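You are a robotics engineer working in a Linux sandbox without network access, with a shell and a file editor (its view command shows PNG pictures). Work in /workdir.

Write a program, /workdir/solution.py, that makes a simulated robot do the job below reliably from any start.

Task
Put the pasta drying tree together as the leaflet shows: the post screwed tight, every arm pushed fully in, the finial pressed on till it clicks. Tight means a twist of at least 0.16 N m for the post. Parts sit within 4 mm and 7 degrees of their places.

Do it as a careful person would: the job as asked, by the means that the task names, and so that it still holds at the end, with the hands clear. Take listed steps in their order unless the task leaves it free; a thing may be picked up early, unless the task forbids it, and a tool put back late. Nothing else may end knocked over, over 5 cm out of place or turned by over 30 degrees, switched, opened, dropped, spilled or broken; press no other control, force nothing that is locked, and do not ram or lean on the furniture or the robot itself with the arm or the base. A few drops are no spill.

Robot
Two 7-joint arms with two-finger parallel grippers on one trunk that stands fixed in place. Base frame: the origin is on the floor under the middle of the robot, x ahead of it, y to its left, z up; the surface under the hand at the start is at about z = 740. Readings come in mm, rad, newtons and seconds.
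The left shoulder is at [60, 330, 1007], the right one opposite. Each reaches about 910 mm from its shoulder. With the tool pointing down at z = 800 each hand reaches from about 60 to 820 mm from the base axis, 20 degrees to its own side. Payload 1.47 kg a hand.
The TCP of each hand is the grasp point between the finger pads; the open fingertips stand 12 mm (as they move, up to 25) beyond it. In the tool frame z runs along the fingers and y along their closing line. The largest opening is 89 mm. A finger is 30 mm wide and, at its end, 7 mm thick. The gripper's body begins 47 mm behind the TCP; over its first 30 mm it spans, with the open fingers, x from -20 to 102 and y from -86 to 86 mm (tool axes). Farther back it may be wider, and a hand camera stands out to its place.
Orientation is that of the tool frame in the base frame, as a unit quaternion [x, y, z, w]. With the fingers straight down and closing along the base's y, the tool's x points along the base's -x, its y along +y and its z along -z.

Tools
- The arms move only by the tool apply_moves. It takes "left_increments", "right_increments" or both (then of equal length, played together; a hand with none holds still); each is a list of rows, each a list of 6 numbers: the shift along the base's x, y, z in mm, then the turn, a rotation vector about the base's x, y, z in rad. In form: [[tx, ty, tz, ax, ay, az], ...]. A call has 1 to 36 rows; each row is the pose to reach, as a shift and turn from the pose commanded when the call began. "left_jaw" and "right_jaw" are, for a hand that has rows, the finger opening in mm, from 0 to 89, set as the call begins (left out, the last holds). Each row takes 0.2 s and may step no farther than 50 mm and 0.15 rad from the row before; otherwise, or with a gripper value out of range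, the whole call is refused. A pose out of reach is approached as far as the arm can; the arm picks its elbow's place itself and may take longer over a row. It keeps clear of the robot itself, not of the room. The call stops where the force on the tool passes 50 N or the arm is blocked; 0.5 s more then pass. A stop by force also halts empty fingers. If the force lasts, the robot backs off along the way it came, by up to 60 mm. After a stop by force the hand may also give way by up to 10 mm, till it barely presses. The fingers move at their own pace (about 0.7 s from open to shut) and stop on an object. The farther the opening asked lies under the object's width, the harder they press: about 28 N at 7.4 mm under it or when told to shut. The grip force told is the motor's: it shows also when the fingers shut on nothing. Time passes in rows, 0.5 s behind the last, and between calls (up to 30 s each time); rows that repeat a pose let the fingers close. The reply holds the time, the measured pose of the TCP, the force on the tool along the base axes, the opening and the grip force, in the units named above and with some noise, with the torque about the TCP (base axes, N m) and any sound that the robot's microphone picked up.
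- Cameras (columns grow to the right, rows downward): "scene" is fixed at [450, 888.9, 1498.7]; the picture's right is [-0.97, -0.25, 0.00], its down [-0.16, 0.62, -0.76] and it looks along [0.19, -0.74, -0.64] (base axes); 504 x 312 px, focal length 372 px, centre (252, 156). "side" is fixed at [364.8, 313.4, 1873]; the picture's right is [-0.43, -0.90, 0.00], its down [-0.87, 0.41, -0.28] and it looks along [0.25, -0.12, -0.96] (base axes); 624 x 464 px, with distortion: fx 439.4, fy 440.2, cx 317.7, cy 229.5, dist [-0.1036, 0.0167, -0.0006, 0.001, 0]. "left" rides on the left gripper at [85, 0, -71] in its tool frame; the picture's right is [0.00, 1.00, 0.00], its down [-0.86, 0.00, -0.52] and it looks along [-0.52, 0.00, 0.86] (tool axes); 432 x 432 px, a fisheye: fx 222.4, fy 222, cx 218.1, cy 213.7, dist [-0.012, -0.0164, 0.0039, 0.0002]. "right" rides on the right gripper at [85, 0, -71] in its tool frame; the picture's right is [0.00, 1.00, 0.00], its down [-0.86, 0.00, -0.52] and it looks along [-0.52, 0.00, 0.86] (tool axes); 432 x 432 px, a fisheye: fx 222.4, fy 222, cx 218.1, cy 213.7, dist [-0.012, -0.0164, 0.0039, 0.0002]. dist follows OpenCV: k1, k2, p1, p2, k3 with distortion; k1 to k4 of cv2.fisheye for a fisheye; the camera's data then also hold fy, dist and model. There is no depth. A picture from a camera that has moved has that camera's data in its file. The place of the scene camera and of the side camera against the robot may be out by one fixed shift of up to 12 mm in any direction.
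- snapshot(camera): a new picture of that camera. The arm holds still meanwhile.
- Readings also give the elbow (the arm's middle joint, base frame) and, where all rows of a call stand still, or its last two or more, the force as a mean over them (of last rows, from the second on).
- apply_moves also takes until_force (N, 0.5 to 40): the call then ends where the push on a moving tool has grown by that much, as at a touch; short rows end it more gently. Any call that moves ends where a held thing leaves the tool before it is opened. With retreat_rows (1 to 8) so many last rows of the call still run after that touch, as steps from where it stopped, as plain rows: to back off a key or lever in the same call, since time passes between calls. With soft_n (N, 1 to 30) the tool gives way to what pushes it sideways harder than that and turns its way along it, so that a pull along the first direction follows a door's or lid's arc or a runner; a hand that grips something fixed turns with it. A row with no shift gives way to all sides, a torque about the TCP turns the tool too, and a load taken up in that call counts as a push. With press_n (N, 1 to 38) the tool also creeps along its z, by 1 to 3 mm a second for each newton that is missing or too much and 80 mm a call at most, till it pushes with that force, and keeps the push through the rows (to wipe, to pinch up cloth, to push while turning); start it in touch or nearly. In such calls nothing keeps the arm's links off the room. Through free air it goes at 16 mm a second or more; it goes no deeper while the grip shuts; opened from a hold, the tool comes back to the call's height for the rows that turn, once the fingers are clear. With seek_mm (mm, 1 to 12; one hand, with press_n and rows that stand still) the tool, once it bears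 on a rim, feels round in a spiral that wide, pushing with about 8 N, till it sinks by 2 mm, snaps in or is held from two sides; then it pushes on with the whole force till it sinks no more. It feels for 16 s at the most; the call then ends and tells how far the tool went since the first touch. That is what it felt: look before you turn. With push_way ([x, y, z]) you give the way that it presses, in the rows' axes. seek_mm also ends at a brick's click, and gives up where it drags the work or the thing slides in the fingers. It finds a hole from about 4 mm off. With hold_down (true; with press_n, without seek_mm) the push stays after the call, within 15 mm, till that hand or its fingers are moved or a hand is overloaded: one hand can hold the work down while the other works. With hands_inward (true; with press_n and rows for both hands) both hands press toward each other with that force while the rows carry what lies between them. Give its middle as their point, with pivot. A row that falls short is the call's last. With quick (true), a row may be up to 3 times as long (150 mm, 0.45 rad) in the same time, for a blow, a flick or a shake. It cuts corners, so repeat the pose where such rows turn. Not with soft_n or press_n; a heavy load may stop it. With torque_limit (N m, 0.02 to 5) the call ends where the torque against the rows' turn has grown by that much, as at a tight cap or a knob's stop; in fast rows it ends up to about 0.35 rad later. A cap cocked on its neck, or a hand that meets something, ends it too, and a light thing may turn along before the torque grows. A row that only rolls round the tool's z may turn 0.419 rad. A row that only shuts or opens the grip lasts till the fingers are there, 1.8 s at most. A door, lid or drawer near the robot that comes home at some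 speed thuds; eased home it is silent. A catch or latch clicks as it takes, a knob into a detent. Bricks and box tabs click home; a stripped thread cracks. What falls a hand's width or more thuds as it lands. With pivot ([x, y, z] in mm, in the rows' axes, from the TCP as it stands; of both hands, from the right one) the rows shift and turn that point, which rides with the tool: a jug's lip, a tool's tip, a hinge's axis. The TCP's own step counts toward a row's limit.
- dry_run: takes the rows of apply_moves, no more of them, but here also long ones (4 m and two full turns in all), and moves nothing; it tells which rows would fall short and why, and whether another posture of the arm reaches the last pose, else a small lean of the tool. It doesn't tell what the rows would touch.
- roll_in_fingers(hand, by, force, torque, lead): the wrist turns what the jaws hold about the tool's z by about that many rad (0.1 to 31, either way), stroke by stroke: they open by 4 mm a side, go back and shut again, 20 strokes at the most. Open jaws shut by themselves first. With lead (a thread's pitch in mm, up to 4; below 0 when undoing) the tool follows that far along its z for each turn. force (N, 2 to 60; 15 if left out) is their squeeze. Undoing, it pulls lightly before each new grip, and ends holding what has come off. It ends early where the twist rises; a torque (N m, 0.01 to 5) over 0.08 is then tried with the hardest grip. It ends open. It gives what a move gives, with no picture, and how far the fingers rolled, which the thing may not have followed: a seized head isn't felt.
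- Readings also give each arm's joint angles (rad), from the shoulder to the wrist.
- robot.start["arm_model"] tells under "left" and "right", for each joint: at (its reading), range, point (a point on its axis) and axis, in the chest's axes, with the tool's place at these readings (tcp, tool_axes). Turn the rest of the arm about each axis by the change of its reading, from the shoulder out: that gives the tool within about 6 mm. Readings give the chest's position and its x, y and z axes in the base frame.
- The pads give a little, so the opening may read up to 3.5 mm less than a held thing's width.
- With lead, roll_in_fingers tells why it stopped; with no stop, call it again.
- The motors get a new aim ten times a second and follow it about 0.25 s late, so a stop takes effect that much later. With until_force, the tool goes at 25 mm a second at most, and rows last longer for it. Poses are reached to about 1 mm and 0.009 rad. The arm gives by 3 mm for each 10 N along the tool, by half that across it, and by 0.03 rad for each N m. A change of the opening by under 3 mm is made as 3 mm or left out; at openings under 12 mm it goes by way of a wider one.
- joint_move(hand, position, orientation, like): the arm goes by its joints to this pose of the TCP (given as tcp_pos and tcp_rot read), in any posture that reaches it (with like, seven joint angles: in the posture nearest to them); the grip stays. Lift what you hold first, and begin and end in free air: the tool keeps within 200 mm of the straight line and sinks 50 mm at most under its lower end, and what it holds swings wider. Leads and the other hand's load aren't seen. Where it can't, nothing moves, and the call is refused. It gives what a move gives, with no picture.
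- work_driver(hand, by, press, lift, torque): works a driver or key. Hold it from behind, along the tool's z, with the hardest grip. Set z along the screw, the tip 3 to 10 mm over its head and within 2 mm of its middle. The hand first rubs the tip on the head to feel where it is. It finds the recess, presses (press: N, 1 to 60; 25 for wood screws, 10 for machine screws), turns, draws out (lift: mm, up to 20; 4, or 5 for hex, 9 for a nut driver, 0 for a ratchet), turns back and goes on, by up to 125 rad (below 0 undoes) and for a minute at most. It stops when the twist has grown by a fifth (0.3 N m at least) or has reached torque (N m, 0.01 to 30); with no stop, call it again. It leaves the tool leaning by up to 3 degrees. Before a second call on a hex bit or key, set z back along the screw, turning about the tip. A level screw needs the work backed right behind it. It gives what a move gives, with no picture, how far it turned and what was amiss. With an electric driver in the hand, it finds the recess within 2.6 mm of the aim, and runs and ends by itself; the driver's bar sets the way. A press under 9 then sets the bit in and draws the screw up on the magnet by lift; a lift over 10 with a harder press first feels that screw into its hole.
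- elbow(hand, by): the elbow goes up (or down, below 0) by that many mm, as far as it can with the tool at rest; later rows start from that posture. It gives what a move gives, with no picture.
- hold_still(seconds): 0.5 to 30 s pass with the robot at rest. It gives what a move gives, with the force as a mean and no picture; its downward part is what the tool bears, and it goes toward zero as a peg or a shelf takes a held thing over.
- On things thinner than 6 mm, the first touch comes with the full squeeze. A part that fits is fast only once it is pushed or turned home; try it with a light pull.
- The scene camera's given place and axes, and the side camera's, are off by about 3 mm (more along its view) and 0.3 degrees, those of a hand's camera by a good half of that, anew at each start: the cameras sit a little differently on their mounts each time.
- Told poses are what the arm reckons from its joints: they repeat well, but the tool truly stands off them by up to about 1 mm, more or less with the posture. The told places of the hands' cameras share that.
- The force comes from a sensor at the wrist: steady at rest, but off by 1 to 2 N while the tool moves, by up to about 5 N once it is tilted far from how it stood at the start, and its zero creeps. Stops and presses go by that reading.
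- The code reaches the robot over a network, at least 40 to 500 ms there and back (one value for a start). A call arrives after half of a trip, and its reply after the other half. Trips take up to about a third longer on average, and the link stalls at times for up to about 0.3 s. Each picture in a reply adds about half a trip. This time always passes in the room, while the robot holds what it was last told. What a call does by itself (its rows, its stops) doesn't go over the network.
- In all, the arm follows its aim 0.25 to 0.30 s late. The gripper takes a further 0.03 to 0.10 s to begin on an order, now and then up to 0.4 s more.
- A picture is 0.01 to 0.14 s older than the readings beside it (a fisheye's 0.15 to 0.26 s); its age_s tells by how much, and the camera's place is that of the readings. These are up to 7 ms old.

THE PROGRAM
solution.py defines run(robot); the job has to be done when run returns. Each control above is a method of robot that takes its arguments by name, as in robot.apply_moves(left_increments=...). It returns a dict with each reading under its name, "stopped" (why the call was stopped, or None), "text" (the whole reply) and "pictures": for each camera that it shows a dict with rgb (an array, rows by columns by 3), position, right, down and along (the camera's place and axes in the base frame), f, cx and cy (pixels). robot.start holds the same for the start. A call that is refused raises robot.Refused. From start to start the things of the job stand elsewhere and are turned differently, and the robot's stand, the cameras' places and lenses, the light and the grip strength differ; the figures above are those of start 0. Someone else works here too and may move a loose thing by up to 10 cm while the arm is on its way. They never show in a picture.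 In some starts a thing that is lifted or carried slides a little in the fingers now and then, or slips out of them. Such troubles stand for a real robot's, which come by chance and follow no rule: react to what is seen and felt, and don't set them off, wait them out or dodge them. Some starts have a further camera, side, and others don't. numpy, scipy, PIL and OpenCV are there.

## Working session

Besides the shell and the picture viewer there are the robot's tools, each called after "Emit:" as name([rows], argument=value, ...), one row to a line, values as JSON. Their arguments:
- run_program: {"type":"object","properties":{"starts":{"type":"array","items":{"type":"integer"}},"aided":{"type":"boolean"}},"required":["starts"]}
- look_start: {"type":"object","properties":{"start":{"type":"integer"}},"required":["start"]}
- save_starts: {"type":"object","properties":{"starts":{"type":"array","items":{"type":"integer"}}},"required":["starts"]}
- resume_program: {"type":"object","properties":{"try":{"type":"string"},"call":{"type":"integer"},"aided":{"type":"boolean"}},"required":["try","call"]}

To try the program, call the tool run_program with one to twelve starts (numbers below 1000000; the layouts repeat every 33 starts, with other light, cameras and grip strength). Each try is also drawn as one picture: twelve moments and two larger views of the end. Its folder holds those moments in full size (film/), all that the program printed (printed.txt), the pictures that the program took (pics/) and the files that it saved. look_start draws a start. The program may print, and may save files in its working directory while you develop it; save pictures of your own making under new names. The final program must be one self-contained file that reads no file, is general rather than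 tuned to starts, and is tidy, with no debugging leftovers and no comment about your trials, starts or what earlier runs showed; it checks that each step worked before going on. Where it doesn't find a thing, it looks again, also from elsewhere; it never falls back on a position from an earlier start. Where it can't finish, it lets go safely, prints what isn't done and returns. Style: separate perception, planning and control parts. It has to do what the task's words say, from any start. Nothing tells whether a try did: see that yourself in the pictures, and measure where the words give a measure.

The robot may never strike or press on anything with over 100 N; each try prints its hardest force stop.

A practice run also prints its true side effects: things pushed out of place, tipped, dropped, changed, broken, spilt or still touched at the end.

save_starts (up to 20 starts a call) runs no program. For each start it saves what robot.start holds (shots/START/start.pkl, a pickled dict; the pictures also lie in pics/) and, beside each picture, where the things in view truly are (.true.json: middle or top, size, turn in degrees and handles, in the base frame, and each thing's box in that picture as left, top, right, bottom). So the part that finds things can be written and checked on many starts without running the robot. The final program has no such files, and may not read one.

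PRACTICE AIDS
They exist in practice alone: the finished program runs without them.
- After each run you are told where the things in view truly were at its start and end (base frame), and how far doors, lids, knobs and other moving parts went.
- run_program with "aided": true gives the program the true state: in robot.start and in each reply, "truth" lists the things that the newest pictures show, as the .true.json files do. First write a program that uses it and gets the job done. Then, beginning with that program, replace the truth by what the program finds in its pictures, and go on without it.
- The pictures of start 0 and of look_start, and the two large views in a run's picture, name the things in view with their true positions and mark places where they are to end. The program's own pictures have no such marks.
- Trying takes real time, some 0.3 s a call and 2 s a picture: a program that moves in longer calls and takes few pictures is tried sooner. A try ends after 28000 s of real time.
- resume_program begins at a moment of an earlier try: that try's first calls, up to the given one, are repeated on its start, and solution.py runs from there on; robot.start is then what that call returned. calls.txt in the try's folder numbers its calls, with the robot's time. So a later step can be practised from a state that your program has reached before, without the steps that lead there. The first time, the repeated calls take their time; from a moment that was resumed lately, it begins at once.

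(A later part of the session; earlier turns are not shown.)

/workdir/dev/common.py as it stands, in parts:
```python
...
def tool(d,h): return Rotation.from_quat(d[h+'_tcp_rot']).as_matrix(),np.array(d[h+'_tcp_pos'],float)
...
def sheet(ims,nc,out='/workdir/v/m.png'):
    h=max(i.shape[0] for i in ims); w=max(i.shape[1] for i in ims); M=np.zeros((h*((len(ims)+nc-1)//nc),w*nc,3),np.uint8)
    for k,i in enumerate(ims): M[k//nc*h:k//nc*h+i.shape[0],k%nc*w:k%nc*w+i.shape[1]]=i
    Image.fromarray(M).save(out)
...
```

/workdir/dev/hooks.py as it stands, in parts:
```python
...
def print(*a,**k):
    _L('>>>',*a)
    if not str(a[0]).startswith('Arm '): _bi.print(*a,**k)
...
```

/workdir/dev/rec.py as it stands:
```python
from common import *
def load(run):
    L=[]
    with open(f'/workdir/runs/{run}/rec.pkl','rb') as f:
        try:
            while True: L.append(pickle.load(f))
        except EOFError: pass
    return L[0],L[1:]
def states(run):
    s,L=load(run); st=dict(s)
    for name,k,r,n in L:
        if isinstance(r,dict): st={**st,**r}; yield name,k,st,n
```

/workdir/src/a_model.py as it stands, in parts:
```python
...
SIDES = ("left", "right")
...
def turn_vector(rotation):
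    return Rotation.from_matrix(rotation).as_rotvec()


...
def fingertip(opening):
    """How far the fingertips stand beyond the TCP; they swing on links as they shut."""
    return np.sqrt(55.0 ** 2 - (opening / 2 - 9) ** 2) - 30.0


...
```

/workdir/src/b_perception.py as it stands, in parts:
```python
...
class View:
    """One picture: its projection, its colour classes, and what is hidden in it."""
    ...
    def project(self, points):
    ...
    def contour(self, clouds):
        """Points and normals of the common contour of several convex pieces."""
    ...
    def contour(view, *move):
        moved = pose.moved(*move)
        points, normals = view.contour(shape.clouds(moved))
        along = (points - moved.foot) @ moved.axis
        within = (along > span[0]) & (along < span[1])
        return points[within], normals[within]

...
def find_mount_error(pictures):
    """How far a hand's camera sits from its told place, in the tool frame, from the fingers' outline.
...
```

```bash
cd /workdir/runs; for r in 020_start3:308 023_start29:373 030_start58:139 030_start58:337 023_start8:411 023_start8:584; do d=${r%:*}; n=${r#*:}; echo "== $r"; awk -F'[][ ]' -v n=$n '$2>=n-14 && $2<=n' $d/log.txt | grep -E "^\[[0-9 ]+\]   [LR] |>>>" | cut -c1-52,75-140 | tail -9; done
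```

```text
== 020_start3:308
[300 580]   L J [428.7 363.5 976.9] F [ 0.1  0.2 -0.r 0.02
[301 582]   R 1 [ 505.5   62.6 1042.4] F [ 0.2 -0.3 
[303 583]   R 2 [ 505.3   62.4 1045. ] F [ 0.4 -0.2  
[304 586]   R 7 [ 505.3   61.4 1045.4] F [ 0.5 -0.5  
[305 587]   R 1 [ 505.3   61.7 1045.4] F [ 0.1 -0.3  
[306 591]   R 13 [ 505.3   62.3 1045.6] F [-0.8  0.  
[307 592]   R 1 [ 505.1   62.3 1045.6] F [-0.9 -0.2  
[308 594]   L 7 [457.4 251.7 976.9] F [ 0.2 -0.1  0.topped in row 5 (left hand): the held thing left the tool; the com
[308 594] >>> Setback: the arm slipped out of the fi
== 023_start29:373
[365 635]   L J [ 629.7  311.3 1040.8] F [-0.2  0.1   Jerr 0.04
[366 636]   R 1 [ 531.9   16.3 1047. ] F [0.1 0.5 0.
[368 637]   R 2 [ 531.5   16.4 1048.7] F [0.3 0.3 0.
[369 639]   R 7 [ 532.1   15.9 1050.2] F [-0.2  0.6  
[370 641]   R 1 [ 531.7   16.3 1049.4] F [0.  0.7 0.
[371 645]   R 13 [ 531.6   16.3 1049.6] F [-1.2  2.2  
[372 646]   R 1 [ 531.7   16.1 1049.6] F [-1.9  2.3 
[373 648]   L 7 [ 587.   187.6 1040.9] F [-0.2 -0.1 TOP stopped in row 7 (left hand): the held thing left the tool; th
[373 648] >>> Setback: the arm slipped out of the fi
== 030_start58:139
[131 242]   R J [ 549.7  -83.2 1400. ] F [-1.  -0.5   Jerr 0.13
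[132 245]   R J [ 618.3 -445.4  843.5] F [-0.6 -0.6   Jerr 0.01
[133 246]   R 1 [ 618.4 -445.2  843. ] F [-0.5 -0.4  
[134 247]   R 2 [ 618.7 -439.   827.2] F [-1.4 -0.6  
[136 248]   R 2 [ 616.4 -438.3  827.1] F [-0.7 -0.2  
[137 252]   R 16 [ 618.2 -418.1  777.2] F [-0.8 -0.7 until_=4  
[138 253]   R 1 [ 618.2 -418.1  777.3] F [-0.8 -0.8 
[139 254]   R 2 [ 618.3 -417.8  795. ] F [-0.5 -0.5 TOP stopped in row 2 (right hand): the held thing left the tool; t
[139 254] >>> Setback: the arm slipped out of the fi
== 030_start58:337
[329 555]   L 6 [ 634.2  173.2 1055.4] F [-0.3 -2.1 
[330 555] >>> Arm 6 is in its hole.
[331 557]   L J [632.4 299.7 842.7] F [-0.3 -2.1 -1.rr 0.02
[332 558]   L 2 [632.8 293.  826.7] F [-0.3 -2.3 -1.
[334 559]   L 2 [631.3 291.9 826.6] F [-0.1 -2.2 -2.
[335 563]   L 16 [632.9 270.8 777.1] F [ 0.  -2.1 -1il_=4  
[336 564]   L 1 [632.9 270.9 777.1] F [-0.1 -2.3 -1.
[337 565]   L 2 [631.9 270.7 794.8] F [-0.1 -2.3 -2.stopped in row 2 (left hand): the held thing left the tool; the co
[337 565] >>> Setback: the arm slipped out of the fi
== 023_start8:411
[403 650]   R J [ 606.2 -209.3  843. ] F [-0.1  0.    Jerr 0.01
[404 652]   R 2 [ 606.7 -203.1  827.5] F [-0.4  0.1  
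[406 653]   R 2 [ 605.  -200.5  827.2] F [-0.4  0.1  
[407 657]   R 16 [ 607.5 -180.7  777.1] F [-0.4  0.3 until_=4  
[408 658]   R 1 [ 607.5 -180.8  777.2] F [-0.3  0.2  
[409 659]   R 2 [ 607.1 -179.9  795.5] F [-0.3  0.1  
[410 661]   R 4 [ 605.9 -209.6  843.3] F [-0.4  0.2  
[411 662]   R J [ 562.  -187.4  952.8] F [ 0.  -0.1 P stopped (right hand): the held thing left the tool; the commande
[411 662] >>> Setback: the arm slipped out of the fi
== 023_start8:584
[576 930]   R 1 [ 692.5 -219.3  843.1] F [-0.3  0.4  
[577 932]   R 2 [ 693.6 -211.5  827.4] F [-0.4  0.2  
[579 933]   R 2 [ 693.2 -211.1  827.5] F [-0.4  0.3  
[580 937]   R 16 [ 695.3 -190.7  777.6] F [-0.1  0.2 until_=4  
[581 938]   R 1 [ 695.2 -190.7  777.6] F [-0.2  0.2  
[582 939]   R 2 [ 695.  -190.9  795.7] F [-0.3  0.2  
[583 941]   R 4 [ 692.7 -219.4  843.6] F [-0.4  0.3  
[584 943]   R J [ 587.6 -186.4 1006.1] F [-0.1  0.  TOP stopped (right hand): the held thing left the tool; the comman
[584 943] >>> Setback: the arm slipped out of the fi
```

```bash
cd /workdir/dev; cat > t_mount3.py <<'E'
from rec import *
ims=[]
for run in sys.argv[1:]:
    s0,_=load(run); h='left'; got=[(s0['pictures'][h],*tool(s0,h),s0[h+'_gripper_width'])]
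    for name,k,st,n in states(run):
        if name=='snapshot' and k['camera']==h: got.append((st['pictures'][h],*tool(st,h),st[h+'_gripper_width']))
        if len(got)==3: break
    for g in got:
        e,sh=find_mount_error([g]); print(run,g[3],e,round(sh,2))
        P,R,p,w=g; v=View(P,R@e); im=cv2.resize(np.clip(P['rgb']*2.0,0,255).astype(np.uint8),None,fx=2.5,fy=2.5,interpolation=cv2.INTER_CUBIC)
        tip,inner=fingertip(w)-.5,w/2+.35; c=np.array(list(itertools.product((-15,15),(inner,inner+7),(tip-30,tip))))
        pts,_=v.contour([c@R.T+p,(c*(1,-1,1))@R.T+p])
        for u in v.project(pts): cv2.circle(im,tuple(((u+.5)*2.5-.5).round().astype(int).tolist()),1,(0,255,0),-1)
        ims.append(im[560:880,240:840])
sheet(ims,3)
E
python3 t_mount3.py 030_start56 030_start58 023_start11
```

```text
030_start56 88.8 [ 0.31  0.53 -0.89] 0.97
030_start56 88.8 [-0.36  1.94 -1.27] 0.85
030_start56 62.1 [-0.69  1.12 -1.34] 0.95
030_start58 88.8 [ 0.39 -0.78  0.75] 0.92
030_start58 88.8 [-0.56 -1.08  0.07] 0.85
030_start58 62.1 [-0.35 -0.51  0.41] 0.95
023_start11 88.8 [ 0.66 -1.7  -1.52] 0.93
023_start11 88.8 [ 0.04 -0.56 -1.87] 0.86
023_start11 66.0 [-0.33 -0.72 -1.08] 0.58
```

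View /workdir/v/m.png

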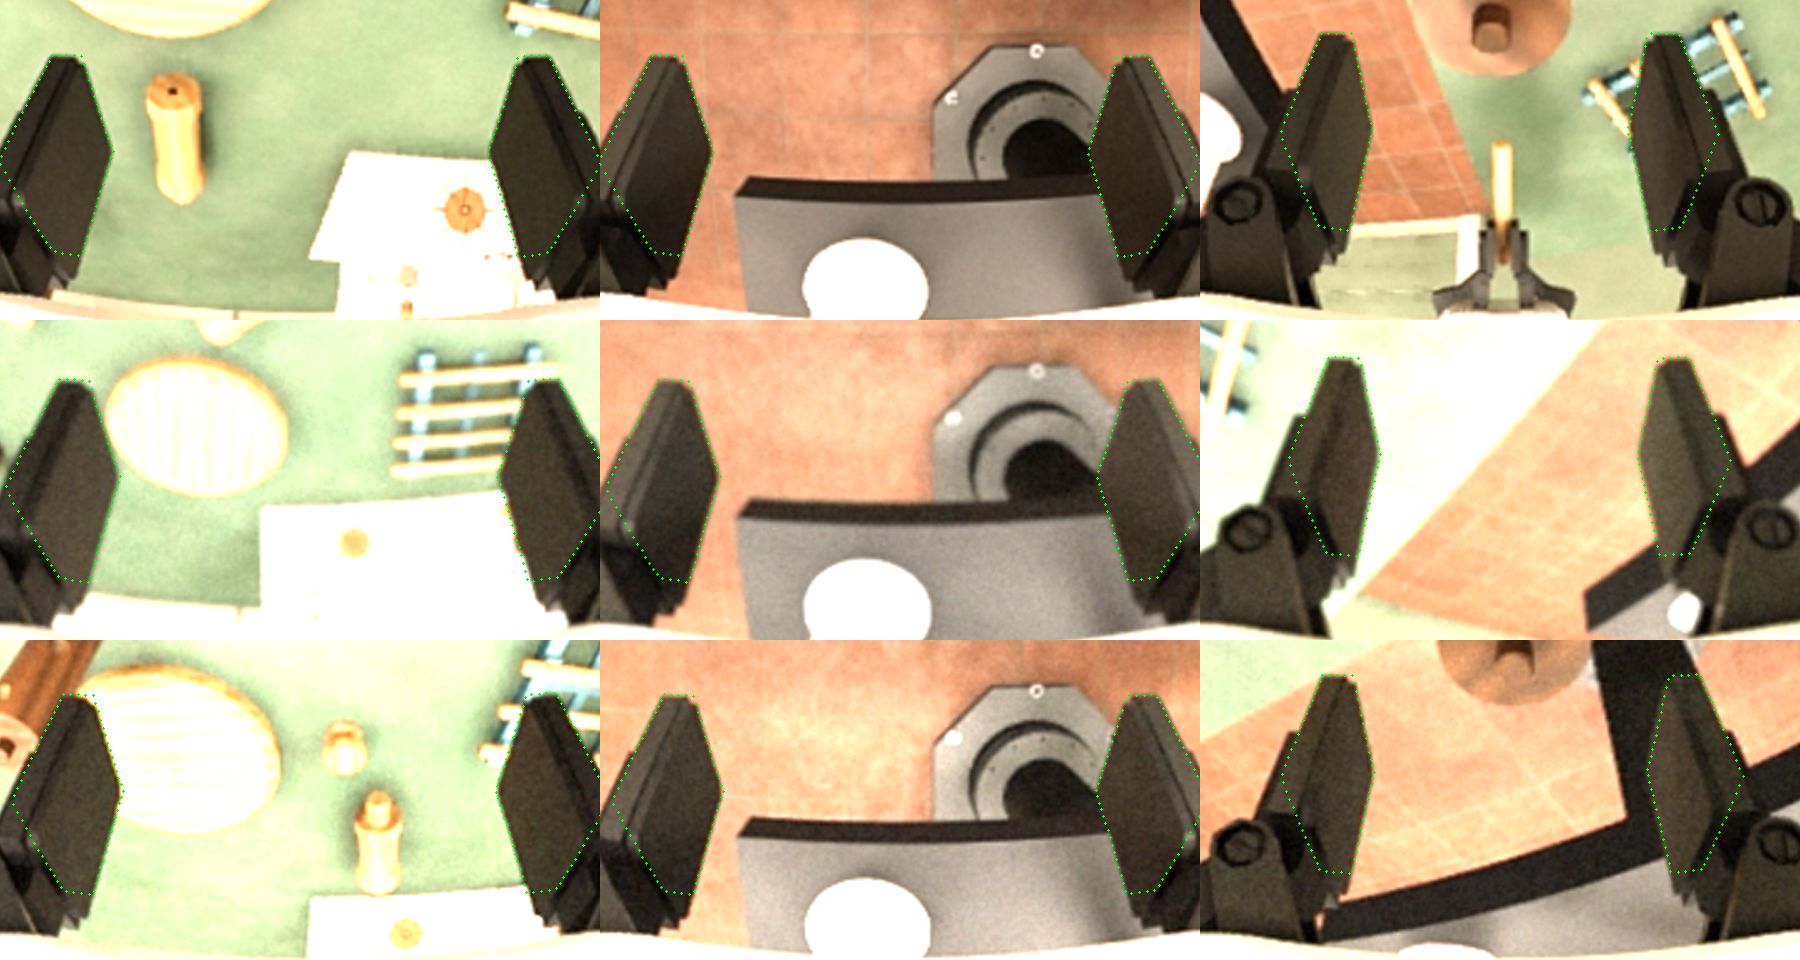

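```bash
cd /workdir/dev; cat > t_mount4.py <<'E'
from rec import *
from collections import defaultdict
for run in sys.argv[1:]:
    s0,_=load(run); D=defaultdict(list); last={}
    def rel(st,h):
        R,p=tool(st,h); v=View(st['pictures'][h]); return R.T@(v.position-p),v.axes@R
    ref={h:rel(s0,h) for h in SIDES}
    print(run,'start',[ref[h][0] for h in SIDES],ref['left'][1].round(4).tolist())
    for name,k,st,n in states(run):
        if name=='snapshot' and k['camera'] in SIDES:
            h=k['camera']; t,A=rel(st,h); D[last.get(h)].append(np.r_[t-ref[h][0],np.degrees(turn_vector(A.T@ref[h][1]))])
        elif name!='snapshot':
            for h in SIDES:
                if h in last and k.get('hand')!=h and h+'_increments' not in k: last[h]='other'
                elif k.get('hand')==h or h+'_increments' in k: last[h]=name
    for k,a in D.items(): a=np.array(a); print('  ',k,len(a),'mean',a.mean(0),'sd',a.std(0))
p=s0['pictures']['left']; print({k:v for k,v in p.items() if k!='rgb'}); print({k:v for k,v in st['pictures'][h].items() if k!='rgb'} if h in st['pictures'] else '')
E
python3 t_mount4.py 030_start56 030_start58 023_start11
```

```text
030_start56 start [array([ 84.64,   0.64, -70.33]), array([ 85.1 ,  -0.16, -70.6 ])] [[-0.0001, 1.0, -0.0001], [-0.8551, -0.0002, -0.5184], [-0.5184, 0.0, 0.8551]]
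   other 14 mean [ 0.27 -0.86 -0.22 -0.02  0.09  0.03] sd [0.49 0.64 0.36 0.06 0.06 0.05]
   joint_move 13 mean [-0.14  0.16  0.19  0.03  0.09 -0.01] sd [0.3  0.41 0.2  0.08 0.06 0.09]
   apply_moves 57 mean [ 0.11 -0.13 -0.09  0.02  0.06  0.03] sd [0.49 0.46 0.4  0.08 0.05 0.05]
030_start58 start [array([ 84.56,  -0.06, -70.57]), array([ 84.96,   0.27, -70.37])] [[0.0002, 1.0, 0.001], [-0.8551, 0.0007, -0.5184], [-0.5184, -0.0007, 0.8551]]
   other 8 mean [ 0.63  0.1   0.14 -0.02  0.15  0.02] sd [0.34 0.53 0.18 0.1  0.05 0.07]
   joint_move 17 mean [ 0.41 -0.2   0.11  0.05  0.1  -0.02] sd [0.6  0.27 0.52 0.1  0.1  0.07]
   apply_moves 54 mean [ 0.24 -0.22 -0.07  0.03  0.08 -0.04] sd [0.38 0.36 0.19 0.1  0.06 0.08]
023_start11 start [array([ 84.5,   0.5, -70.5]), array([ 85.2,  -0.1, -70.5])] [[0.0001, 1.0, -0.0006], [-0.8556, -0.0002, -0.5176], [-0.5176, 0.0006, 0.8556]]
   other 3 mean [ 0.3  -0.14  0.    0.01  0.03  0.03] sd [0.32 0.59 0.14 0.08 0.05 0.03]
   joint_move 8 mean [ 0.58 -0.59  0.21  0.04  0.03  0.06] sd [0.51 0.62 0.54 0.06 0.07 0.12]
   apply_moves 47 mean [ 0.23 -0.37 -0.13  0.02  0.02  0.03] sd [0.59 0.58 0.29 0.06 0.05 0.05]
{'position': array([ 363.9,  114.8, 1072.5]), 'right': array([-0.,  1.,  0.]), 'down': array([ 0.86, -0.  ,  0.52]), 'along': array([ 0.52,  0.  , -0.86]), 'f': 222.4, 'cx': 218.1, 'cy': 213.7, 'fy': 222.0, 'dist': array([-0.01, -0.02,  0.  ,  0.  ]), 'model': 'fisheye', 'age_s': 0.239}
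```

```bash
cd /workdir/dev; cat > t_mount5.py <<'E'
from rec import *
run=sys.argv[1]
for name,k,st,n in states(run):
    if 140<=n<=175 or 2<=n<=12:
        mv=k.get('hand') or k.get('camera') or ('left' if 'left_increments' in k else 'right')
        s=f'{n} {name[:5]} {mv[0]} '
        if name=='snapshot':
            p=st['pictures'][mv]; v=View(p); A=np.array([[0,1,0],[-.8551,0,-.5184],[-.5184,0,.8551]]); R=v.axes.T@A; s+=f"cam-> {v.position-R@(85,0,-70.5)} q {Rotation.from_matrix(R).as_quat(canonical=True)*1000}"
        else: s+=f"R {np.array(st['right_tcp_pos'])} q {np.array(st['right_tcp_rot'])*1000} L {np.array(st['left_tcp_pos'])}"
        print(s)
E
python3 t_mount5.py 030_start56
```

```text
2 joint r R [ 353.5 -290.4 1145.8] q [964.   1. 265.   0.] L [ 353.6  290.1 1145.4]
3 snaps l cam-> [ 354.24  290.86 1145.23] q [963.77  -1.34 266.73   0.58]
4 snaps r cam-> [ 353.53 -290.69 1145.74] q [-963.78   -1.47 -266.68    0.51]
5 joint r R [706.8 -73.5 949.3] q [202. 977.  68.  14.] L [ 353.6  290.2 1145.4]
6 snaps r cam-> [706.57 -73.5  949.03] q [202.57 976.74  68.94  13.85]
7 apply r R [712.4 -58.8 820.2] q [199. 977.  69.  15.] L [ 353.6  290.2 1145.4]
8 snaps r cam-> [712.11 -58.83 819.91] q [199.14 977.43  69.1   14.14]
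9 apply r R [713.  -60.  820.3] q [199. 977.  69.  15.] L [ 353.6  290.2 1145.4]
10 apply r R [715.6 -53.8 770.3] q [199. 978.  68.  15.] L [ 353.6  290.1 1145.4]
11 apply r R [715.8 -53.6 770.6] q [200. 977.  69.  14.] L [ 353.6  290.2 1145.4]
12 apply r R [716.1 -53.4 788.3] q [199. 977.  70.  15.] L [ 353.6  290.2 1145.4]
140 snaps l cam-> [ 514.96  -35.76 1041.73] q [-781.23 -624.24   -0.71    0.7 ]
141 apply l R [ 448.9 -342.5  928.5] q [ 721.  578.  298. -237.] L [ 514.9  -36.  1041.8]
142 apply l R [ 448.9 -342.5  928.5] q [ 721.  578.  298. -238.] L [ 514.9  -36.  1041.9]
143 apply l R [ 448.9 -342.5  928.5] q [ 721.  578.  298. -238.] L [ 514.9  -36.  1041.9]
144 apply l R [ 448.9 -342.6  928.5] q [ 721.  578.  298. -238.] L [ 514.9  -36.4 1042. ]
145 apply l R [ 448.9 -342.5  928.6] q [ 721.  578.  298. -237.] L [ 514.2  -36.2 1042.1]
146 apply l R [ 448.9 -342.5  928.5] q [ 721.  578.  298. -238.] L [ 514.5  -35.9 1041.9]
147 apply l R [ 448.9 -342.5  928.5] q [ 721.  578.  298. -238.] L [ 514.5  -36.  1041.9]
148 apply l R [ 448.8 -342.5  928.6] q [ 721.  578.  298. -237.] L [ 514.5  -35.9 1041.9]
149 apply r R [ 475.2 -210.6  928.4] q [ 722.  578.  298. -238.] L [ 514.5  -35.9 1041.9]
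150 apply r R [ 482.7 -178.5  928.7] q [ 722.  578.  298. -238.] L [ 514.5  -35.9 1041.9]
151 snaps r cam-> [ 482.77 -178.69  928.65] q [-721.38 -577.37 -299.01  238.42]
152 apply r R [ 486.1 -179.1  928.8] q [ 722.  578.  298. -238.] L [ 514.5  -36.  1041.9]
153 apply r R [ 493.9 -142.9  928.8] q [ 722.  578.  298. -238.] L [ 514.6  -35.7 1041.9]
154 apply r R [ 494.5 -142.5  928.9] q [ 722.  578.  297. -238.] L [ 515.   -35.1 1042.2]
155 apply r R [ 494.1 -143.   929. ] q [ 722.  578.  298. -238.] L [ 514.8  -35.5 1041.9]
156 apply r R [ 491.6 -152.5  960.8] q [ 722.  578.  298. -238.] L [ 514.8  -35.5 1041.9]
157 apply r R [ 492.4 -155.4  961.7] q [ 722.  578.  298. -238.] L [ 514.8  -35.5 1041.9]
158 apply r R [ 398.5 -201.1  975.7] q [ 723.  579.  294. -236.] L [ 514.7  -35.6 1041.9]
159 snaps r cam-> [ 398.78 -200.93  975.56] q [-722.72 -578.74 -294.81  236.25]
160 apply r R [ 398.7 -201.1  975.8] q [ 723.  579.  294. -236.] L [ 514.8  -35.5 1041.9]
161 joint r R [ 466.  -270.1  918. ] q [ 720.  578.  300. -240.] L [ 514.9  -35.4 1041.9]
162 apply l R [ 465.6 -269.9  918.1] q [ 720.  578.  300. -240.] L [ 514.8  -35.5 1041.8]
163 snaps l cam-> [ 515.23  -34.63 1041.78] q [-781.16 -624.33    0.98    1.44]
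164 apply l R [ 465.6 -269.9  918. ] q [ 720.  578.  300. -240.] L [ 514.8  -35.6 1044.2]
165 apply l R [ 465.6 -269.9  918. ] q [ 720.  578.  300. -240.] L [ 514.9  -35.6 1044.2]
166 apply l R [ 465.6 -269.9  918. ] q [ 720.  578.  300. -240.] L [ 514.9  -35.6 1044.2]
167 apply l R [ 465.7 -269.9  918. ] q [ 720.  578.  300. -240.] L [ 514.9  -35.7 1044.2]
168 apply l R [ 465.6 -269.9  918.1] q [ 720.  578.  300. -240.] L [ 514.9  -35.7 1044.2]
169 snaps r cam-> [ 465.63 -270.2   918.1 ] q [-719.82 -577.61 -300.72  240.41]
170 apply r R [ 478.6 -241.9  912.7] q [ 709.  592.  294. -247.] L [ 515.   -35.7 1044.2]
171 apply r R [ 483.7 -217.3  913.3] q [ 708.  593.  293. -246.] L [ 515.1  -35.5 1044.2]
172 apply r R [ 483.5 -216.4  913.1] q [ 709.  592.  293. -246.] L [ 515.2  -35.2 1044.6]
173 apply r R [ 464.9 -267.3  917.6] q [ 720.  580.  298. -240.] L [ 515.   -35.6 1044.2]
174 apply l R [ 465.1 -266.8  917.6] q [ 720.  580.  298. -240.] L [ 515.   -35.6 1044.1]
175 apply l R [ 465.  -266.8  917.6] q [ 720.  580.  298. -240.] L [ 514.9  -34.3 1087.5]
```

```bash
cd /workdir/dev; cat > t_mount5.py <<'E'
from rec import *
A=np.array([[0,1,0],[-.8551,0,-.5184],[-.5184,0,.8551]])
for run in sys.argv[1:]:
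  D={h:[] for h in SIDES}
  for name,k,st,n in states(run):
    if name=='snapshot' and k['camera'] in SIDES:
        h=k['camera']; v=View(st['pictures'][h]); R=v.axes.T@A; Rr,p=tool(st,h); d=v.position-R@(85,0,-70.5)-p
        D[h].append(np.r_[d,R.T@d,np.degrees(turn_vector(R@Rr.T)),n,p])
  for h in SIDES:
    a=np.array(D[h]); print(run,h,len(a),'base',a[:,:3].mean(0),a[:,:3].std(0),'tool',a[:,3:6].mean(0),a[:,3:6].std(0),'rot sd',a[:,6:9].std(0))
print(np.array(D['left'])[:22][:,[9,10,11,12,0,1,2,3,4,5]].round(1))
E
python3 t_mount5.py 030_start58 023_start11 030_start56
```

```text
030_start58 left 38 base [ 0.66 -0.31 -0.02] [0.28 0.31 0.29] tool [ 0.38 -0.14  0.24] [0.36 0.58 0.32] rot sd [0.08 0.06 0.07]
030_start58 right 41 base [ 0.11  0.06 -0.09] [0.18 0.21 0.18] tool [0.08 0.03 0.13] [0.23 0.17 0.16] rot sd [0.08 0.06 0.04]
023_start11 left 38 base [ 0.59  0.5  -0.05] [0.17 0.25 0.32] tool [ 0.19 -0.23  0.02] [0.47 0.55 0.42] rot sd [0.08 0.07 0.06]
023_start11 right 20 base [-0.05  0.02 -0.13] [0.14 0.24 0.26] tool [ 0.03 -0.04  0.14] [0.26 0.16 0.23] rot sd [0.09 0.04 0.06]
030_start56 left 33 base [ 0.38  0.74 -0.06] [0.18 0.2  0.17] tool [ 0.14 -0.18 -0.1 ] [0.59 0.5  0.37] rot sd [0.08 0.06 0.05]
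030_start56 right 51 base [ 0.06 -0.1  -0.15] [0.19 0.21 0.21] tool [ 0.1  -0.01  0.16] [0.23 0.17 0.22] rot sd [0.08 0.06 0.06]
[[   3.   353.6  290.1 1145.4    0.6    0.8   -0.2    0.5   -0.8    0.5]
 [ 134.   516.9  -40.1 1083.1    0.3    1.    -0.1    1.1    0.     0.1]
 [ 140.   514.5  -36.8 1041.9    0.5    1.    -0.2    1.1    0.2    0.2]
 [ 163.   514.8  -35.5 1041.8    0.4    0.9   -0.     0.9    0.2    0. ]
 [ 178.   353.8  290.3 1145.4    0.5    0.7   -0.3    0.3   -0.7    0.5]
 [ 193.   488.9  201.4  917.8    0.4    0.7   -0.1   -0.5   -0.4   -0.4]
 [ 200.   533.   345.9  827.2    0.5    0.7    0.2   -0.4   -0.3   -0.7]
 [ 216.   500.4  103.2  944.6    0.3    0.8   -0.1   -0.6   -0.3   -0.4]
 [ 222.   578.7  151.2  992.1    0.6    0.5   -0.4   -0.6   -0.6   -0.1]
 [ 225.   574.9  335.1  828.     0.1    0.5    0.1   -0.3    0.    -0.5]
 [ 241.   500.4  103.6  961.2    0.4    1.    -0.2   -0.8   -0.5   -0.5]
 [ 249.   575.7  149.5 1008.7    0.5    0.3   -0.2   -0.3   -0.6    0. ]
 [ 252.   617.3  323.6  827.2    0.2    0.9    0.3   -0.4   -0.    -0.9]
 [ 268.   500.3  104.1  977.1    0.3    0.5   -0.    -0.3   -0.3   -0.3]
 [ 274.   574.3  149.5 1024.5    0.5    0.2   -0.4   -0.4   -0.6    0.2]
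 [ 277.   490.   356.7  827.5    0.5    0.8   -0.1   -0.7   -0.3   -0.6]
 [ 293.   500.3  104.3  992.7    0.3    0.6    0.    -0.4   -0.4   -0.4]
 [ 299.   575.   148.8 1040.2    0.3    0.6    0.1   -0.3   -0.3   -0.5]
 [ 316.   515.5  -41.6 1082.8    0.4    0.6   -0.1    0.4    0.5    0.1]
 [ 319.   514.2  -36.6 1042.2    0.6    0.7    0.1    0.5    0.8   -0.1]
 [ 338.   514.4  -36.2 1042.3    0.2    0.9   -0.1    0.8    0.5    0.1]
 [ 354.   354.3  290.4 1145.2    0.4    0.8   -0.     0.3   -0.8    0.2]]
```

```bash
cd /workdir/dev; cat ed.py; grep -n "mount_error" ../src/*.py mock.py hooks.py | cut -c1-170; python3 - <<'E'
from rec import *
for name,k,st,n in states('030_start58'):
    if n==413: print(st['truth'][0],st['truth'][2])
E
```

```text
class Ed:
    def __init__(s,p): s.p='/workdir/'+p
    def __call__(s,a,b):
        t=open(s.p).read(); assert t.count(a)>=1,('MISSING',a); open(s.p,'w').write(t.replace(a,b))
A,B,C,D,E,H,M=(Ed(p) for p in ('src/a_model.py','src/b_perception.py','src/c_planning.py','src/d_control.py','src/e_task.py','dev/hooks.py','dev/mock.py'))
../src/b_perception.py:8:    def __init__(self, picture, mount_error=0.0):
../src/b_perception.py:11:        self.position = np.array(picture["position"], float) + mount_error
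../src/b_perception.py:256:def find_mount_error(pictures):
../src/b_perception.py:478:        view = View(picture or hand.picture(), hand.rotation @ hand.mount_error)
../src/b_perception.py:517:            error, share = find_mount_error(shots)
../src/b_perception.py:519:                hand.mount_error = error
../src/d_control.py:12:        self.mount_error = np.zeros(3)
hooks.py:68:_wrap(globals(),'find_mount_error',lambda r,*a:_L('    mount',r[0],'%.2f'%r[1]))
{'name': 'round tree base', 'centre': [541.0, 1.0, 759.0], 'size': [190.0, 190.0, 38.0], 'yaw': -144.0, 'tilt': 0, 'foot_top_z': [740.0, 778.0]} {'name': 'dowel arm', 'centre': [548.0, 72.0, 1022.0], 'size': [160.0, 12.0, 12.0], 'yaw': -95.0, 'tilt': 2, 'foot_top_z': [1013.0, 1031.0]}
```

```bash
cd /workdir/dev; cat mock.py
```

```text
from common import *
LAY=pickle.load(open('/workdir/dev/layouts.pkl','rb'))
class Refused(Exception): pass
class O:
    def __init__(s,sh,pose): s.shape,s.pose,s.on,s.by=sh,pose,None,None
class Mock:
    Refused=Refused
    def __init__(m,s,log=False,move=None,drop=None):
        d=start(s); m.d=d; L=LAY[s%33]; m.L=L; m.log=log; m.t=0; m.n=0; m.npic=0; m.warn={}; m.rng=np.random.default_rng(s); m.move=move; m.drop=drop; m.grips=0
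        m.obj=[O(NAMES[n],Pose(f,a)) for n,f,a,y in L['obj']]; g=lambda sh:[o for o in m.obj if o.shape is sh][0]
        m.base,m.post,m.head,m.fin=g(BASE),g(POST),g(HEAD),g(FINIAL); m.yaw=np.radians([y for n,f,a,y in L['obj'] if 'head' in n][0]+180); m.screw=0
        m.arm={h:Arm(d,h) for h in SIDES}; m.q={h:np.array(d[h+'_joint angles'],float) for h in SIDES}; m.w={h:88.7 for h in SIDES}; m.has={h:None for h in SIDES}; m.tq={h:0 for h in SIDES}; m.braced=False; m.snap=False; m.snapn=12 if s%3 else 20; m.creep=()
        m.cam={}
        for h in SIDES:
            P=d['pictures'][h]; R,p=tool(d,h); m.cam[h]=(np.array([P[k] for k in('right','down','along')])@R,R.T@(np.array(P['position'])-p))
        m.rests=[o.pose for o in m.obj if o.shape is DOWEL]
        m.start={**d,**m.read(),'pictures':{c:m.render(c) for c in('left','right')}|{c:None for c in('scene','side')}}
    def pose(m,h): R,p=m.arm[h].forward(m.q[h][None])[:2]; return R[0],p[0]
    def read(m,stopped=None,**k):
        r={'stopped':stopped,'clock':m.t,**k}
        for h in SIDES:
            R,p=m.pose(h); r.update({h+'_tcp_pos':p,h+'_tcp_rot':Rotation.from_matrix(R).as_quat(),h+'_joint angles':m.q[h].copy(),h+'_gripper_width':m.w[h],h+'_contact_force':np.zeros(3),h+'_ft_torque':m.tq[h]*UP})
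        return r
    def render(m,c):
        P=dict(m.d['pictures'][c])
        if c in SIDES:
            R,p=m.pose(c); A=m.cam[c][0]@R.T; P.update(right=A[0],down=A[1],along=A[2],position=p+R@m.cam[c][1])
        H,W=P['rgb'].shape[:2]; P['rgb']=np.full((H,W,3),(90,115,85),np.uint8); v=View(P); u=(np.stack(np.meshgrid(np.arange(W),np.arange(H)),-1)-v.centre)/v.focal; r=length(u)+1e-9
        ray=(np.dstack([u*(np.sin(r*(1+.012*r*r+.012*r**4))/r)[...,None],np.cos(r*(1+.012*r*r+.012*r**4))]) if v.fisheye else np.dstack([u,np.ones((H,W))]))@v.axes
        t=(TABLE-v.position[2])/np.minimum(ray[...,2],-1e-3); G=v.position+ray*t[...,None]; fr,wall,sl=m.L['edges']
        im=P['rgb'].copy(); im[(G[...,0]<fr)|(abs(G[...,1])>700)]=(60,45,45); im[G[...,0]>wall]=(190,185,170)
        polys=[]
        def add(cloud,col,bias=0):
            if ((cloud-v.position)@v.axes[2]).max()>0: polys.append((length(cloud.mean(0)-v.position)+bias,v.project(v.outline(cloud)),col))
        if m.L['leaf']:
            e,hd=m.L['leaf']; s=level(hd+np.pi/2)*210; up=LEAFLET_LEAN*level(hd)+265*UP
            add(np.array([e+a*s+b*up for a in np.linspace(-1,1,9) for b in np.linspace(0,1,9)]),(225,222,205),2000)
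        for o in m.obj:
            for cl in (FITTED_DOWEL if o.shape is DOWEL and o.on else o.shape).clouds(o.pose): add(cl,(90,50,30) if o.shape is HEAD else (200,155,95),900 if o.shape is BASE else 0)
        hd=m.head.pose; dh=min(length(cl.mean(0)-v.position) for cl in HEAD.clouds(hd)[:1])
        if m.head.on:
            for z,a in zip(HOLE_HEIGHTS,HOLE_ANGLES+m.yaw):
                ar=np.linspace(0,6.28,24); M,N=head_surface(hd,a+np.arcsin(6.5*np.cos(ar)/21),z+6.5*np.sin(ar))
                if (unit(v.position-M)*N).sum(-1).min()>0: polys.append((dh-0.1,v.project(M),(25,15,10)))
        for h in SIDES:
            R,p=m.pose(h); tip,i=fingertip(m.w[h]),m.w[h]/2+.35
            for sg in(1,-1): add(np.array(list(itertools.product((-15,15),(sg*i,sg*(i+7)),(tip-40,tip))))@R.T+p,(22,22,22),-30)
        for _,pl,col in sorted(polys,key=lambda x:-x[0]): cv2.fillPoly(im,[np.round(pl*16).astype(np.int32)],col,cv2.LINE_8,4)
        P['rgb']=np.clip(cv2.GaussianBlur(im,(0,0),0.8)+m.rng.normal(0,2,im.shape),0,255).astype(np.uint8); return P
    def snapshot(m,camera):
        m.npic+=1; P=m.render(camera); m.lastpic=P; return m.read(pictures={camera:P})
    def w_(m,k,v=None):
        if k not in m.warn: m.warn[k]=(m.n,v); m.log and print('   WARN',k,v)
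    def tree(m):
        c=m.base.pose.foot
        if m.post.on: m.post.pose=Pose(at_height(c,BASE_TOP+max(0,5-m.screw/6.283*1.25)),UP)
        if m.head.on: m.head.pose=Pose(at_height(c,SHOULDER),UP)
        if m.fin.on: m.fin.pose=Pose(at_height(c,HEAD_TOP),UP)
        for o in m.obj:
            if o.shape is DOWEL and o.on:
                u=level(m.yaw+HOLE_ANGLES[o.on-1]); o.pose=Pose(at_height(c,SHOULDER+HOLE_HEIGHTS[o.on-1])+u*o.r,unit(u-0.033*UP))
    def setq(m,h,q):
        R0,p0=m.pose(h); m.q[h]=q; R,p=m.pose(h); o=m.has[h]; a=turn_vector(R@R0.T)[2]
        if (q<m.arm[h].low-0.15).any() or (q>m.arm[h].high+0.15).any(): m.w_('joint limit '+h,q)
        if o is m.base: o.pose=o.pose.shifted((p-p0)*(1,1,0))
        elif o is m.post and o.on: m.screw=min(m.screw-a,8*np.pi); m.tq[h]=m.tq[h] if abs(a)<0.003 else 0.4 if m.screw>=8*np.pi-1e-3 and m.braced and a<0 else 0
        elif o is m.head and o.on: m.yaw+=a
        elif o and o.shape is DOWEL and o.on: o.r=max(ARM_START,o.r+(p-p0)@o.pose.axis)
        elif o: o.pose=o.by.moved(R,p)
        m.tree()
        if m.move and o is None:
            t=m.move[0](m)
            if length(t.pose.point(t.shape.length/2)-p)<m.move[1]:
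                for _ in range(200):
                    c=t.pose.shifted(level(m.rng.uniform(0,6.3))*m.rng.uniform(40,100)); B=part_balls(t.shape,c) if t.shape is not BASE else np.array([[*c.point(13),95]])
                    if c.foot[0]>m.L['edges'][0]+60 and all(so.gap(B).min()>10 for x in m.obj if x is not t for so in Part(x.shape,x.pose).solids(0)): t.pose=c; break
                m.move=None
        if m.drop and o and not o.on and m.grips==m.drop and p[2]>m.zg+60 and o is not m.base:
            c=o.pose.point(o.shape.length/2); u=level(m.rng.uniform(0,6.3))
            for k in range(200):
                q_=Pose(at_height(c+m.rng.normal(0,10+k,3),TABLE+o.shape.radius)-u*o.shape.length/2,u)
                if q_.foot[0]>m.L['edges'][0]+60 and all(so.gap(part_balls(o.shape,q_)).min()>8 for x in m.obj if x is not o for so in Part(x.shape,x.pose).solids(0)) and all(length(r.point(80)-q_.point(o.shape.length/2))>130 for r in m.rests): break
            o.pose=q_; m.has[h]=None; m.w[h]=0; m.drop=None
        B=m.arm[h].balls(q[None],hand_balls(m.w[h]))[0]; ot='left' if h=='right' else 'right'; B2=m.arm[ot].balls(m.q[ot][None],hand_balls(m.w[ot]))[0]
        g=(cdist(B[:,:3],B2[:,:3])-B[:,3:]-B2[:,3]).min()
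        if g<5: m.w_('arm-arm',round(g))
        if (B[:,2]-B[:,3]).min()<TABLE-.5: m.w_('table')
        Bh=part_balls(o.shape,o.pose)-(0,0,0,0.25*o.shape.radius) if o and not o.on and o is not m.base else None
        for x in m.obj:
            if x is m.has[h] or length(x.pose.foot-p)>600: continue
            so=Part(x.shape,x.pose).solids(0); g=min(s.gap(B).min() for s in so)
            if g<-1.5 and not (m.w[h]<5 and x.on and x.shape in (DOWEL,FINIAL) and g>-4): m.w_(f'{h} hits {x.shape.name}',round(g))
            if Bh is not None and not(x.on or x is m.base) and min(s.gap(Bh).min() for s in so)<-1: m.w_(f'held {o.shape.name} hits {x.shape.name}')
    def tip(m,o): return min((o.pose,o.pose.reversed(160)),key=lambda q:length((q.foot-m.base.pose.foot)[:2]))
    def contact(m,h):
        o=m.has[h]; R,p=m.pose(h); c=m.base.pose.foot
        if o is None:
            if m.w[h]>5: return False
            f=p+R@(-15,0,25); f2=p+R@(0,0,25)
            if length((f-c)[:2])<89 and f[2]<=BASE_TOP: m.braced=True; return True
            if m.fin.on and length((f2-c)[:2])<10: return f2[2]<=HEAD_TOP+36
            e=p+R@(15,0,25)
            for x in m.obj:
                if x.shape is DOWEL and x.on:
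                    d=e-x.pose.point(160)
                    if length(d)<5 and d@x.pose.axis<0: x.r=max(ARM_START,x.r+d@x.pose.axis); m.tree(); m.w_('pushed %d'%x.on,round(length(d),1)); return x.r<=ARM_START
            return bool(m.post.on) and length((f2-c)[:2])<10 and f2[2]<=m.post.pose.foot[2]+134
        if o.shape is DOWEL and m.head.on and o.pose.foot[2]>880:
            q=m.tip(o); d=q.foot-c; r=d@unit(q.axis*(1,1,0))
            if r>21: return False
            k=np.argmin(abs(q.foot[2]-SHOULDER-HOLE_HEIGHTS)); u=level(m.yaw+HOLE_ANGLES[k]); e=np.hypot(q.foot[2]-SHOULDER-HOLE_HEIGHTS[k],np.cross(u,d)[2])
            if r>19: m.err=e
            if e>2 and not o.on: m.w_(f'rim {k}',round(e,1)); return True
            return r<=ARM_START
        for t,z,dp,tol in((m.post,771,7,1.5),(m.head,SHOULDER,24,3),(m.fin,HEAD_TOP+1,9,0.7)):
            e=length((o.pose.foot-c)[:2])
            if o is t and e<20:
                if e>tol and o.pose.foot[2]<=z+dp: m.w_('rim '+o.shape.name,round(e,1)); return True
                return o.pose.foot[2]<=z
        return np.vstack(o.shape.clouds(o.pose))[:,2].min()<=(754 if o.shape is DOWEL else TABLE)
    def jaw(m,h,w):
        R,p=m.pose(h); o=m.has[h]; c=m.base.pose.foot
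        if w>m.w[h]:
            m.w[h]=w; m.has[h]=None; m.tq[h]=0
            if o and not o.on and o is not m.base:
                if o.shape is DOWEL and o.pose.foot[2]>880:
                    q=m.tip(o); o.on=1+int(np.argmin(abs(q.foot[2]-SHOULDER-HOLE_HEIGHTS))); o.r=(q.foot-c)@q.axis
                elif length((o.pose.foot-c)[:2])<4: o.on=1
                else:
                    low=np.vstack(o.shape.clouds(o.pose))[:,2].min()-(754 if o.shape is DOWEL else TABLE)
                    if low>1.5: m.w_('dropped '+o.shape.name,low)
                m.tree()
            return
        if o: return
        for x in m.obj:
            al=np.arange(0,38 if x is m.base else x.shape.length,1.); Q=x.pose.seen_from(R,p); P=Q.point(al); rad=np.where(al>26,4.,0) if x is m.base else x.shape.radius_at(al)
            ok=(abs(P[:,0])<15)&(P[:,2]<fingertip(2*rad.max()))&(P[:,2]>-20)&(abs(P[:,1])+rad<m.w[h]/2+.5)&(rad>0)
            if ok.any() and 2*rad[ok].max()>w:
                i=np.flatnonzero(ok)[ok.sum()//2]; m.w[h]=2*rad[ok].max()-.4; m.has[h]=x
                if not x.on and x is not m.base: a=unit(Q.axis*(1,0,1)); x.by=Pose(P[i]*(1,0,1)-al[i]*a,a); x.pose=x.by.moved(R,p); m.grips+=1; m.zg=p[2]
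                return
        m.w[h]=w
    def apply_moves(m,**k):
        h='left' if 'left_increments' in k else 'right'; rows=np.array(k[h+'_increments']); m.n+=1; m.t+=0.6+.2*len(rows); R0,p0=m.pose(h); stopped=None; ex={}
        st=np.diff(np.vstack([np.zeros(6),rows]),axis=0); roll=not rows[:,:5].any()
        if len(rows)>36 or length(st[:,:3]).max()>50 or length(st[:,3:]).max()>(0.419 if roll else 0.15): raise Refused('row too long')
        if h+'_jaw' in k: m.jaw(h,k[h+'_jaw'])
        if m.has[h] is None and not k.get('hold_down') and m.w[h]<5: m.braced=False
        if 'seek_mm' in k: o=m.has[h]; rows=np.array([[*(m.base.pose.foot-o.pose.foot)[:2],-z,0,0,0] for z in np.arange(0,30,.5)])
        elif 'press_n' in k:
            rows=np.array([[*(np.array(k['push_way'])*z),0,0,0] for z in np.arange(0,30,.5)])
            if (m.fin.on or m.has[h] is m.fin) and k['press_n']>m.snapn and k['push_way'][2]<-.9:
                ex['heard']='snap'; m.snap=True
                for x in m.obj:
                    if x.shape is DOWEL and x.on in m.creep: x.r+=4
                m.tree()
        elif 'until_force' in k: rows=np.outer(np.linspace(0,1,int(length(rows[-1,:3])/(0.6 if m.has[h] or m.w[h]<5 else 8))+2)[1:],rows[-1])
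        for r in rows if rows.any() else ():
            q,ok=m.arm[h].solve(m.q[h][None],(turn(r[3:])@R0)[None],(p0+r[:3])[None],1)
            for _ in range(6):
                R,p=m.arm[h].forward(q)[:2]
                if length(p[0]-p0-r[:3])<0.05: break
                q=m.arm[h].solve(q,(turn(r[3:])@R0)[None],(p0+r[:3]+(p0+r[:3]-p[0])/(length(p0+r[:3]-p[0])+1e-9)*1.6*0)[None],2)[0] if length(p[0]-p0-r[:3])>1.6 else m.fine(h,q,turn(r[3:])@R0,p0+r[:3])
            m.setq(h,q[0])
            if ('until_force' in k or 'press_n' in k) and m.contact(h): stopped='force' if 'until_force' in k else None; break
            if 'torque_limit' in k and m.tq[h]: stopped='torque'; break
        if m.log: print(m.n,h,'move',len(rows),m.pose(h)[1],round(m.w[h],1),{a:b for a,b in k.items() if 'incr' not in a},stopped)
        return m.read(stopped,**ex)
    def fine(m,h,q,R,p):
        r,x,P,A=m.arm[h].forward(q); e=np.r_[(p-x[0])/300,turn_vector(R@r[0].T)]; J=np.hstack([np.cross(A[0],x[0]-P[0])/300,A[0]]).T
        return q+np.linalg.lstsq(J,e,rcond=1e-3)[0]
    def joint_move(m,hand,position,orientation,like):
        m.n+=1; q0=m.q[hand]; q1=np.array(like); m.t+=.6+abs(q1-q0).max()/.8
        for q in np.linspace(q0,q1,int(abs(q1-q0).max()*12)+2)[1:]: m.setq(hand,q)
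        if m.log: print(m.n,hand,'joint',np.array(position),q1)
        return m.read()
    def ok(m): return m.post.on and m.screw>=8*np.pi and m.head.on and m.snap and sorted(o.on or 0 for o in m.obj if o.shape is DOWEL)==list(range(1,9)) and max(o.r for o in m.obj if o.shape is DOWEL)<ARM_START+2
if __name__=='__main__':
    import io,contextlib,traceback
    log='-v' in sys.argv; opt=dict(a.split('=') for a in sys.argv[1:] if '=' in a)
    for s in [int(a) for a in sys.argv[1:] if a.isdigit()]:
        mv=(lambda m:getattr(m,opt['move']),130) if 'move' in opt else None
        m=Mock(s,log,mv,int(opt.get('drop',0))); t0=time.time(); out=io.StringIO(); m.creep=eval(opt.get('creep','()'))
        try:
            with contextlib.redirect_stdout(sys.stdout if log else out): S.run(m)
        except Exception: traceback.print_exc()
        msgs=[l for l in out.getvalue().split('\n') if l and not l.startswith(('Arm ','The '))]
        print(s,'OK' if m.ok() else 'FAIL',f'sim {m.t:.0f}s calls {m.n} pics {m.npic} cpu {time.time()-t0:.0f}s grips {m.grips}',m.warn,list(dict.fromkeys(msgs)),flush=True)
```

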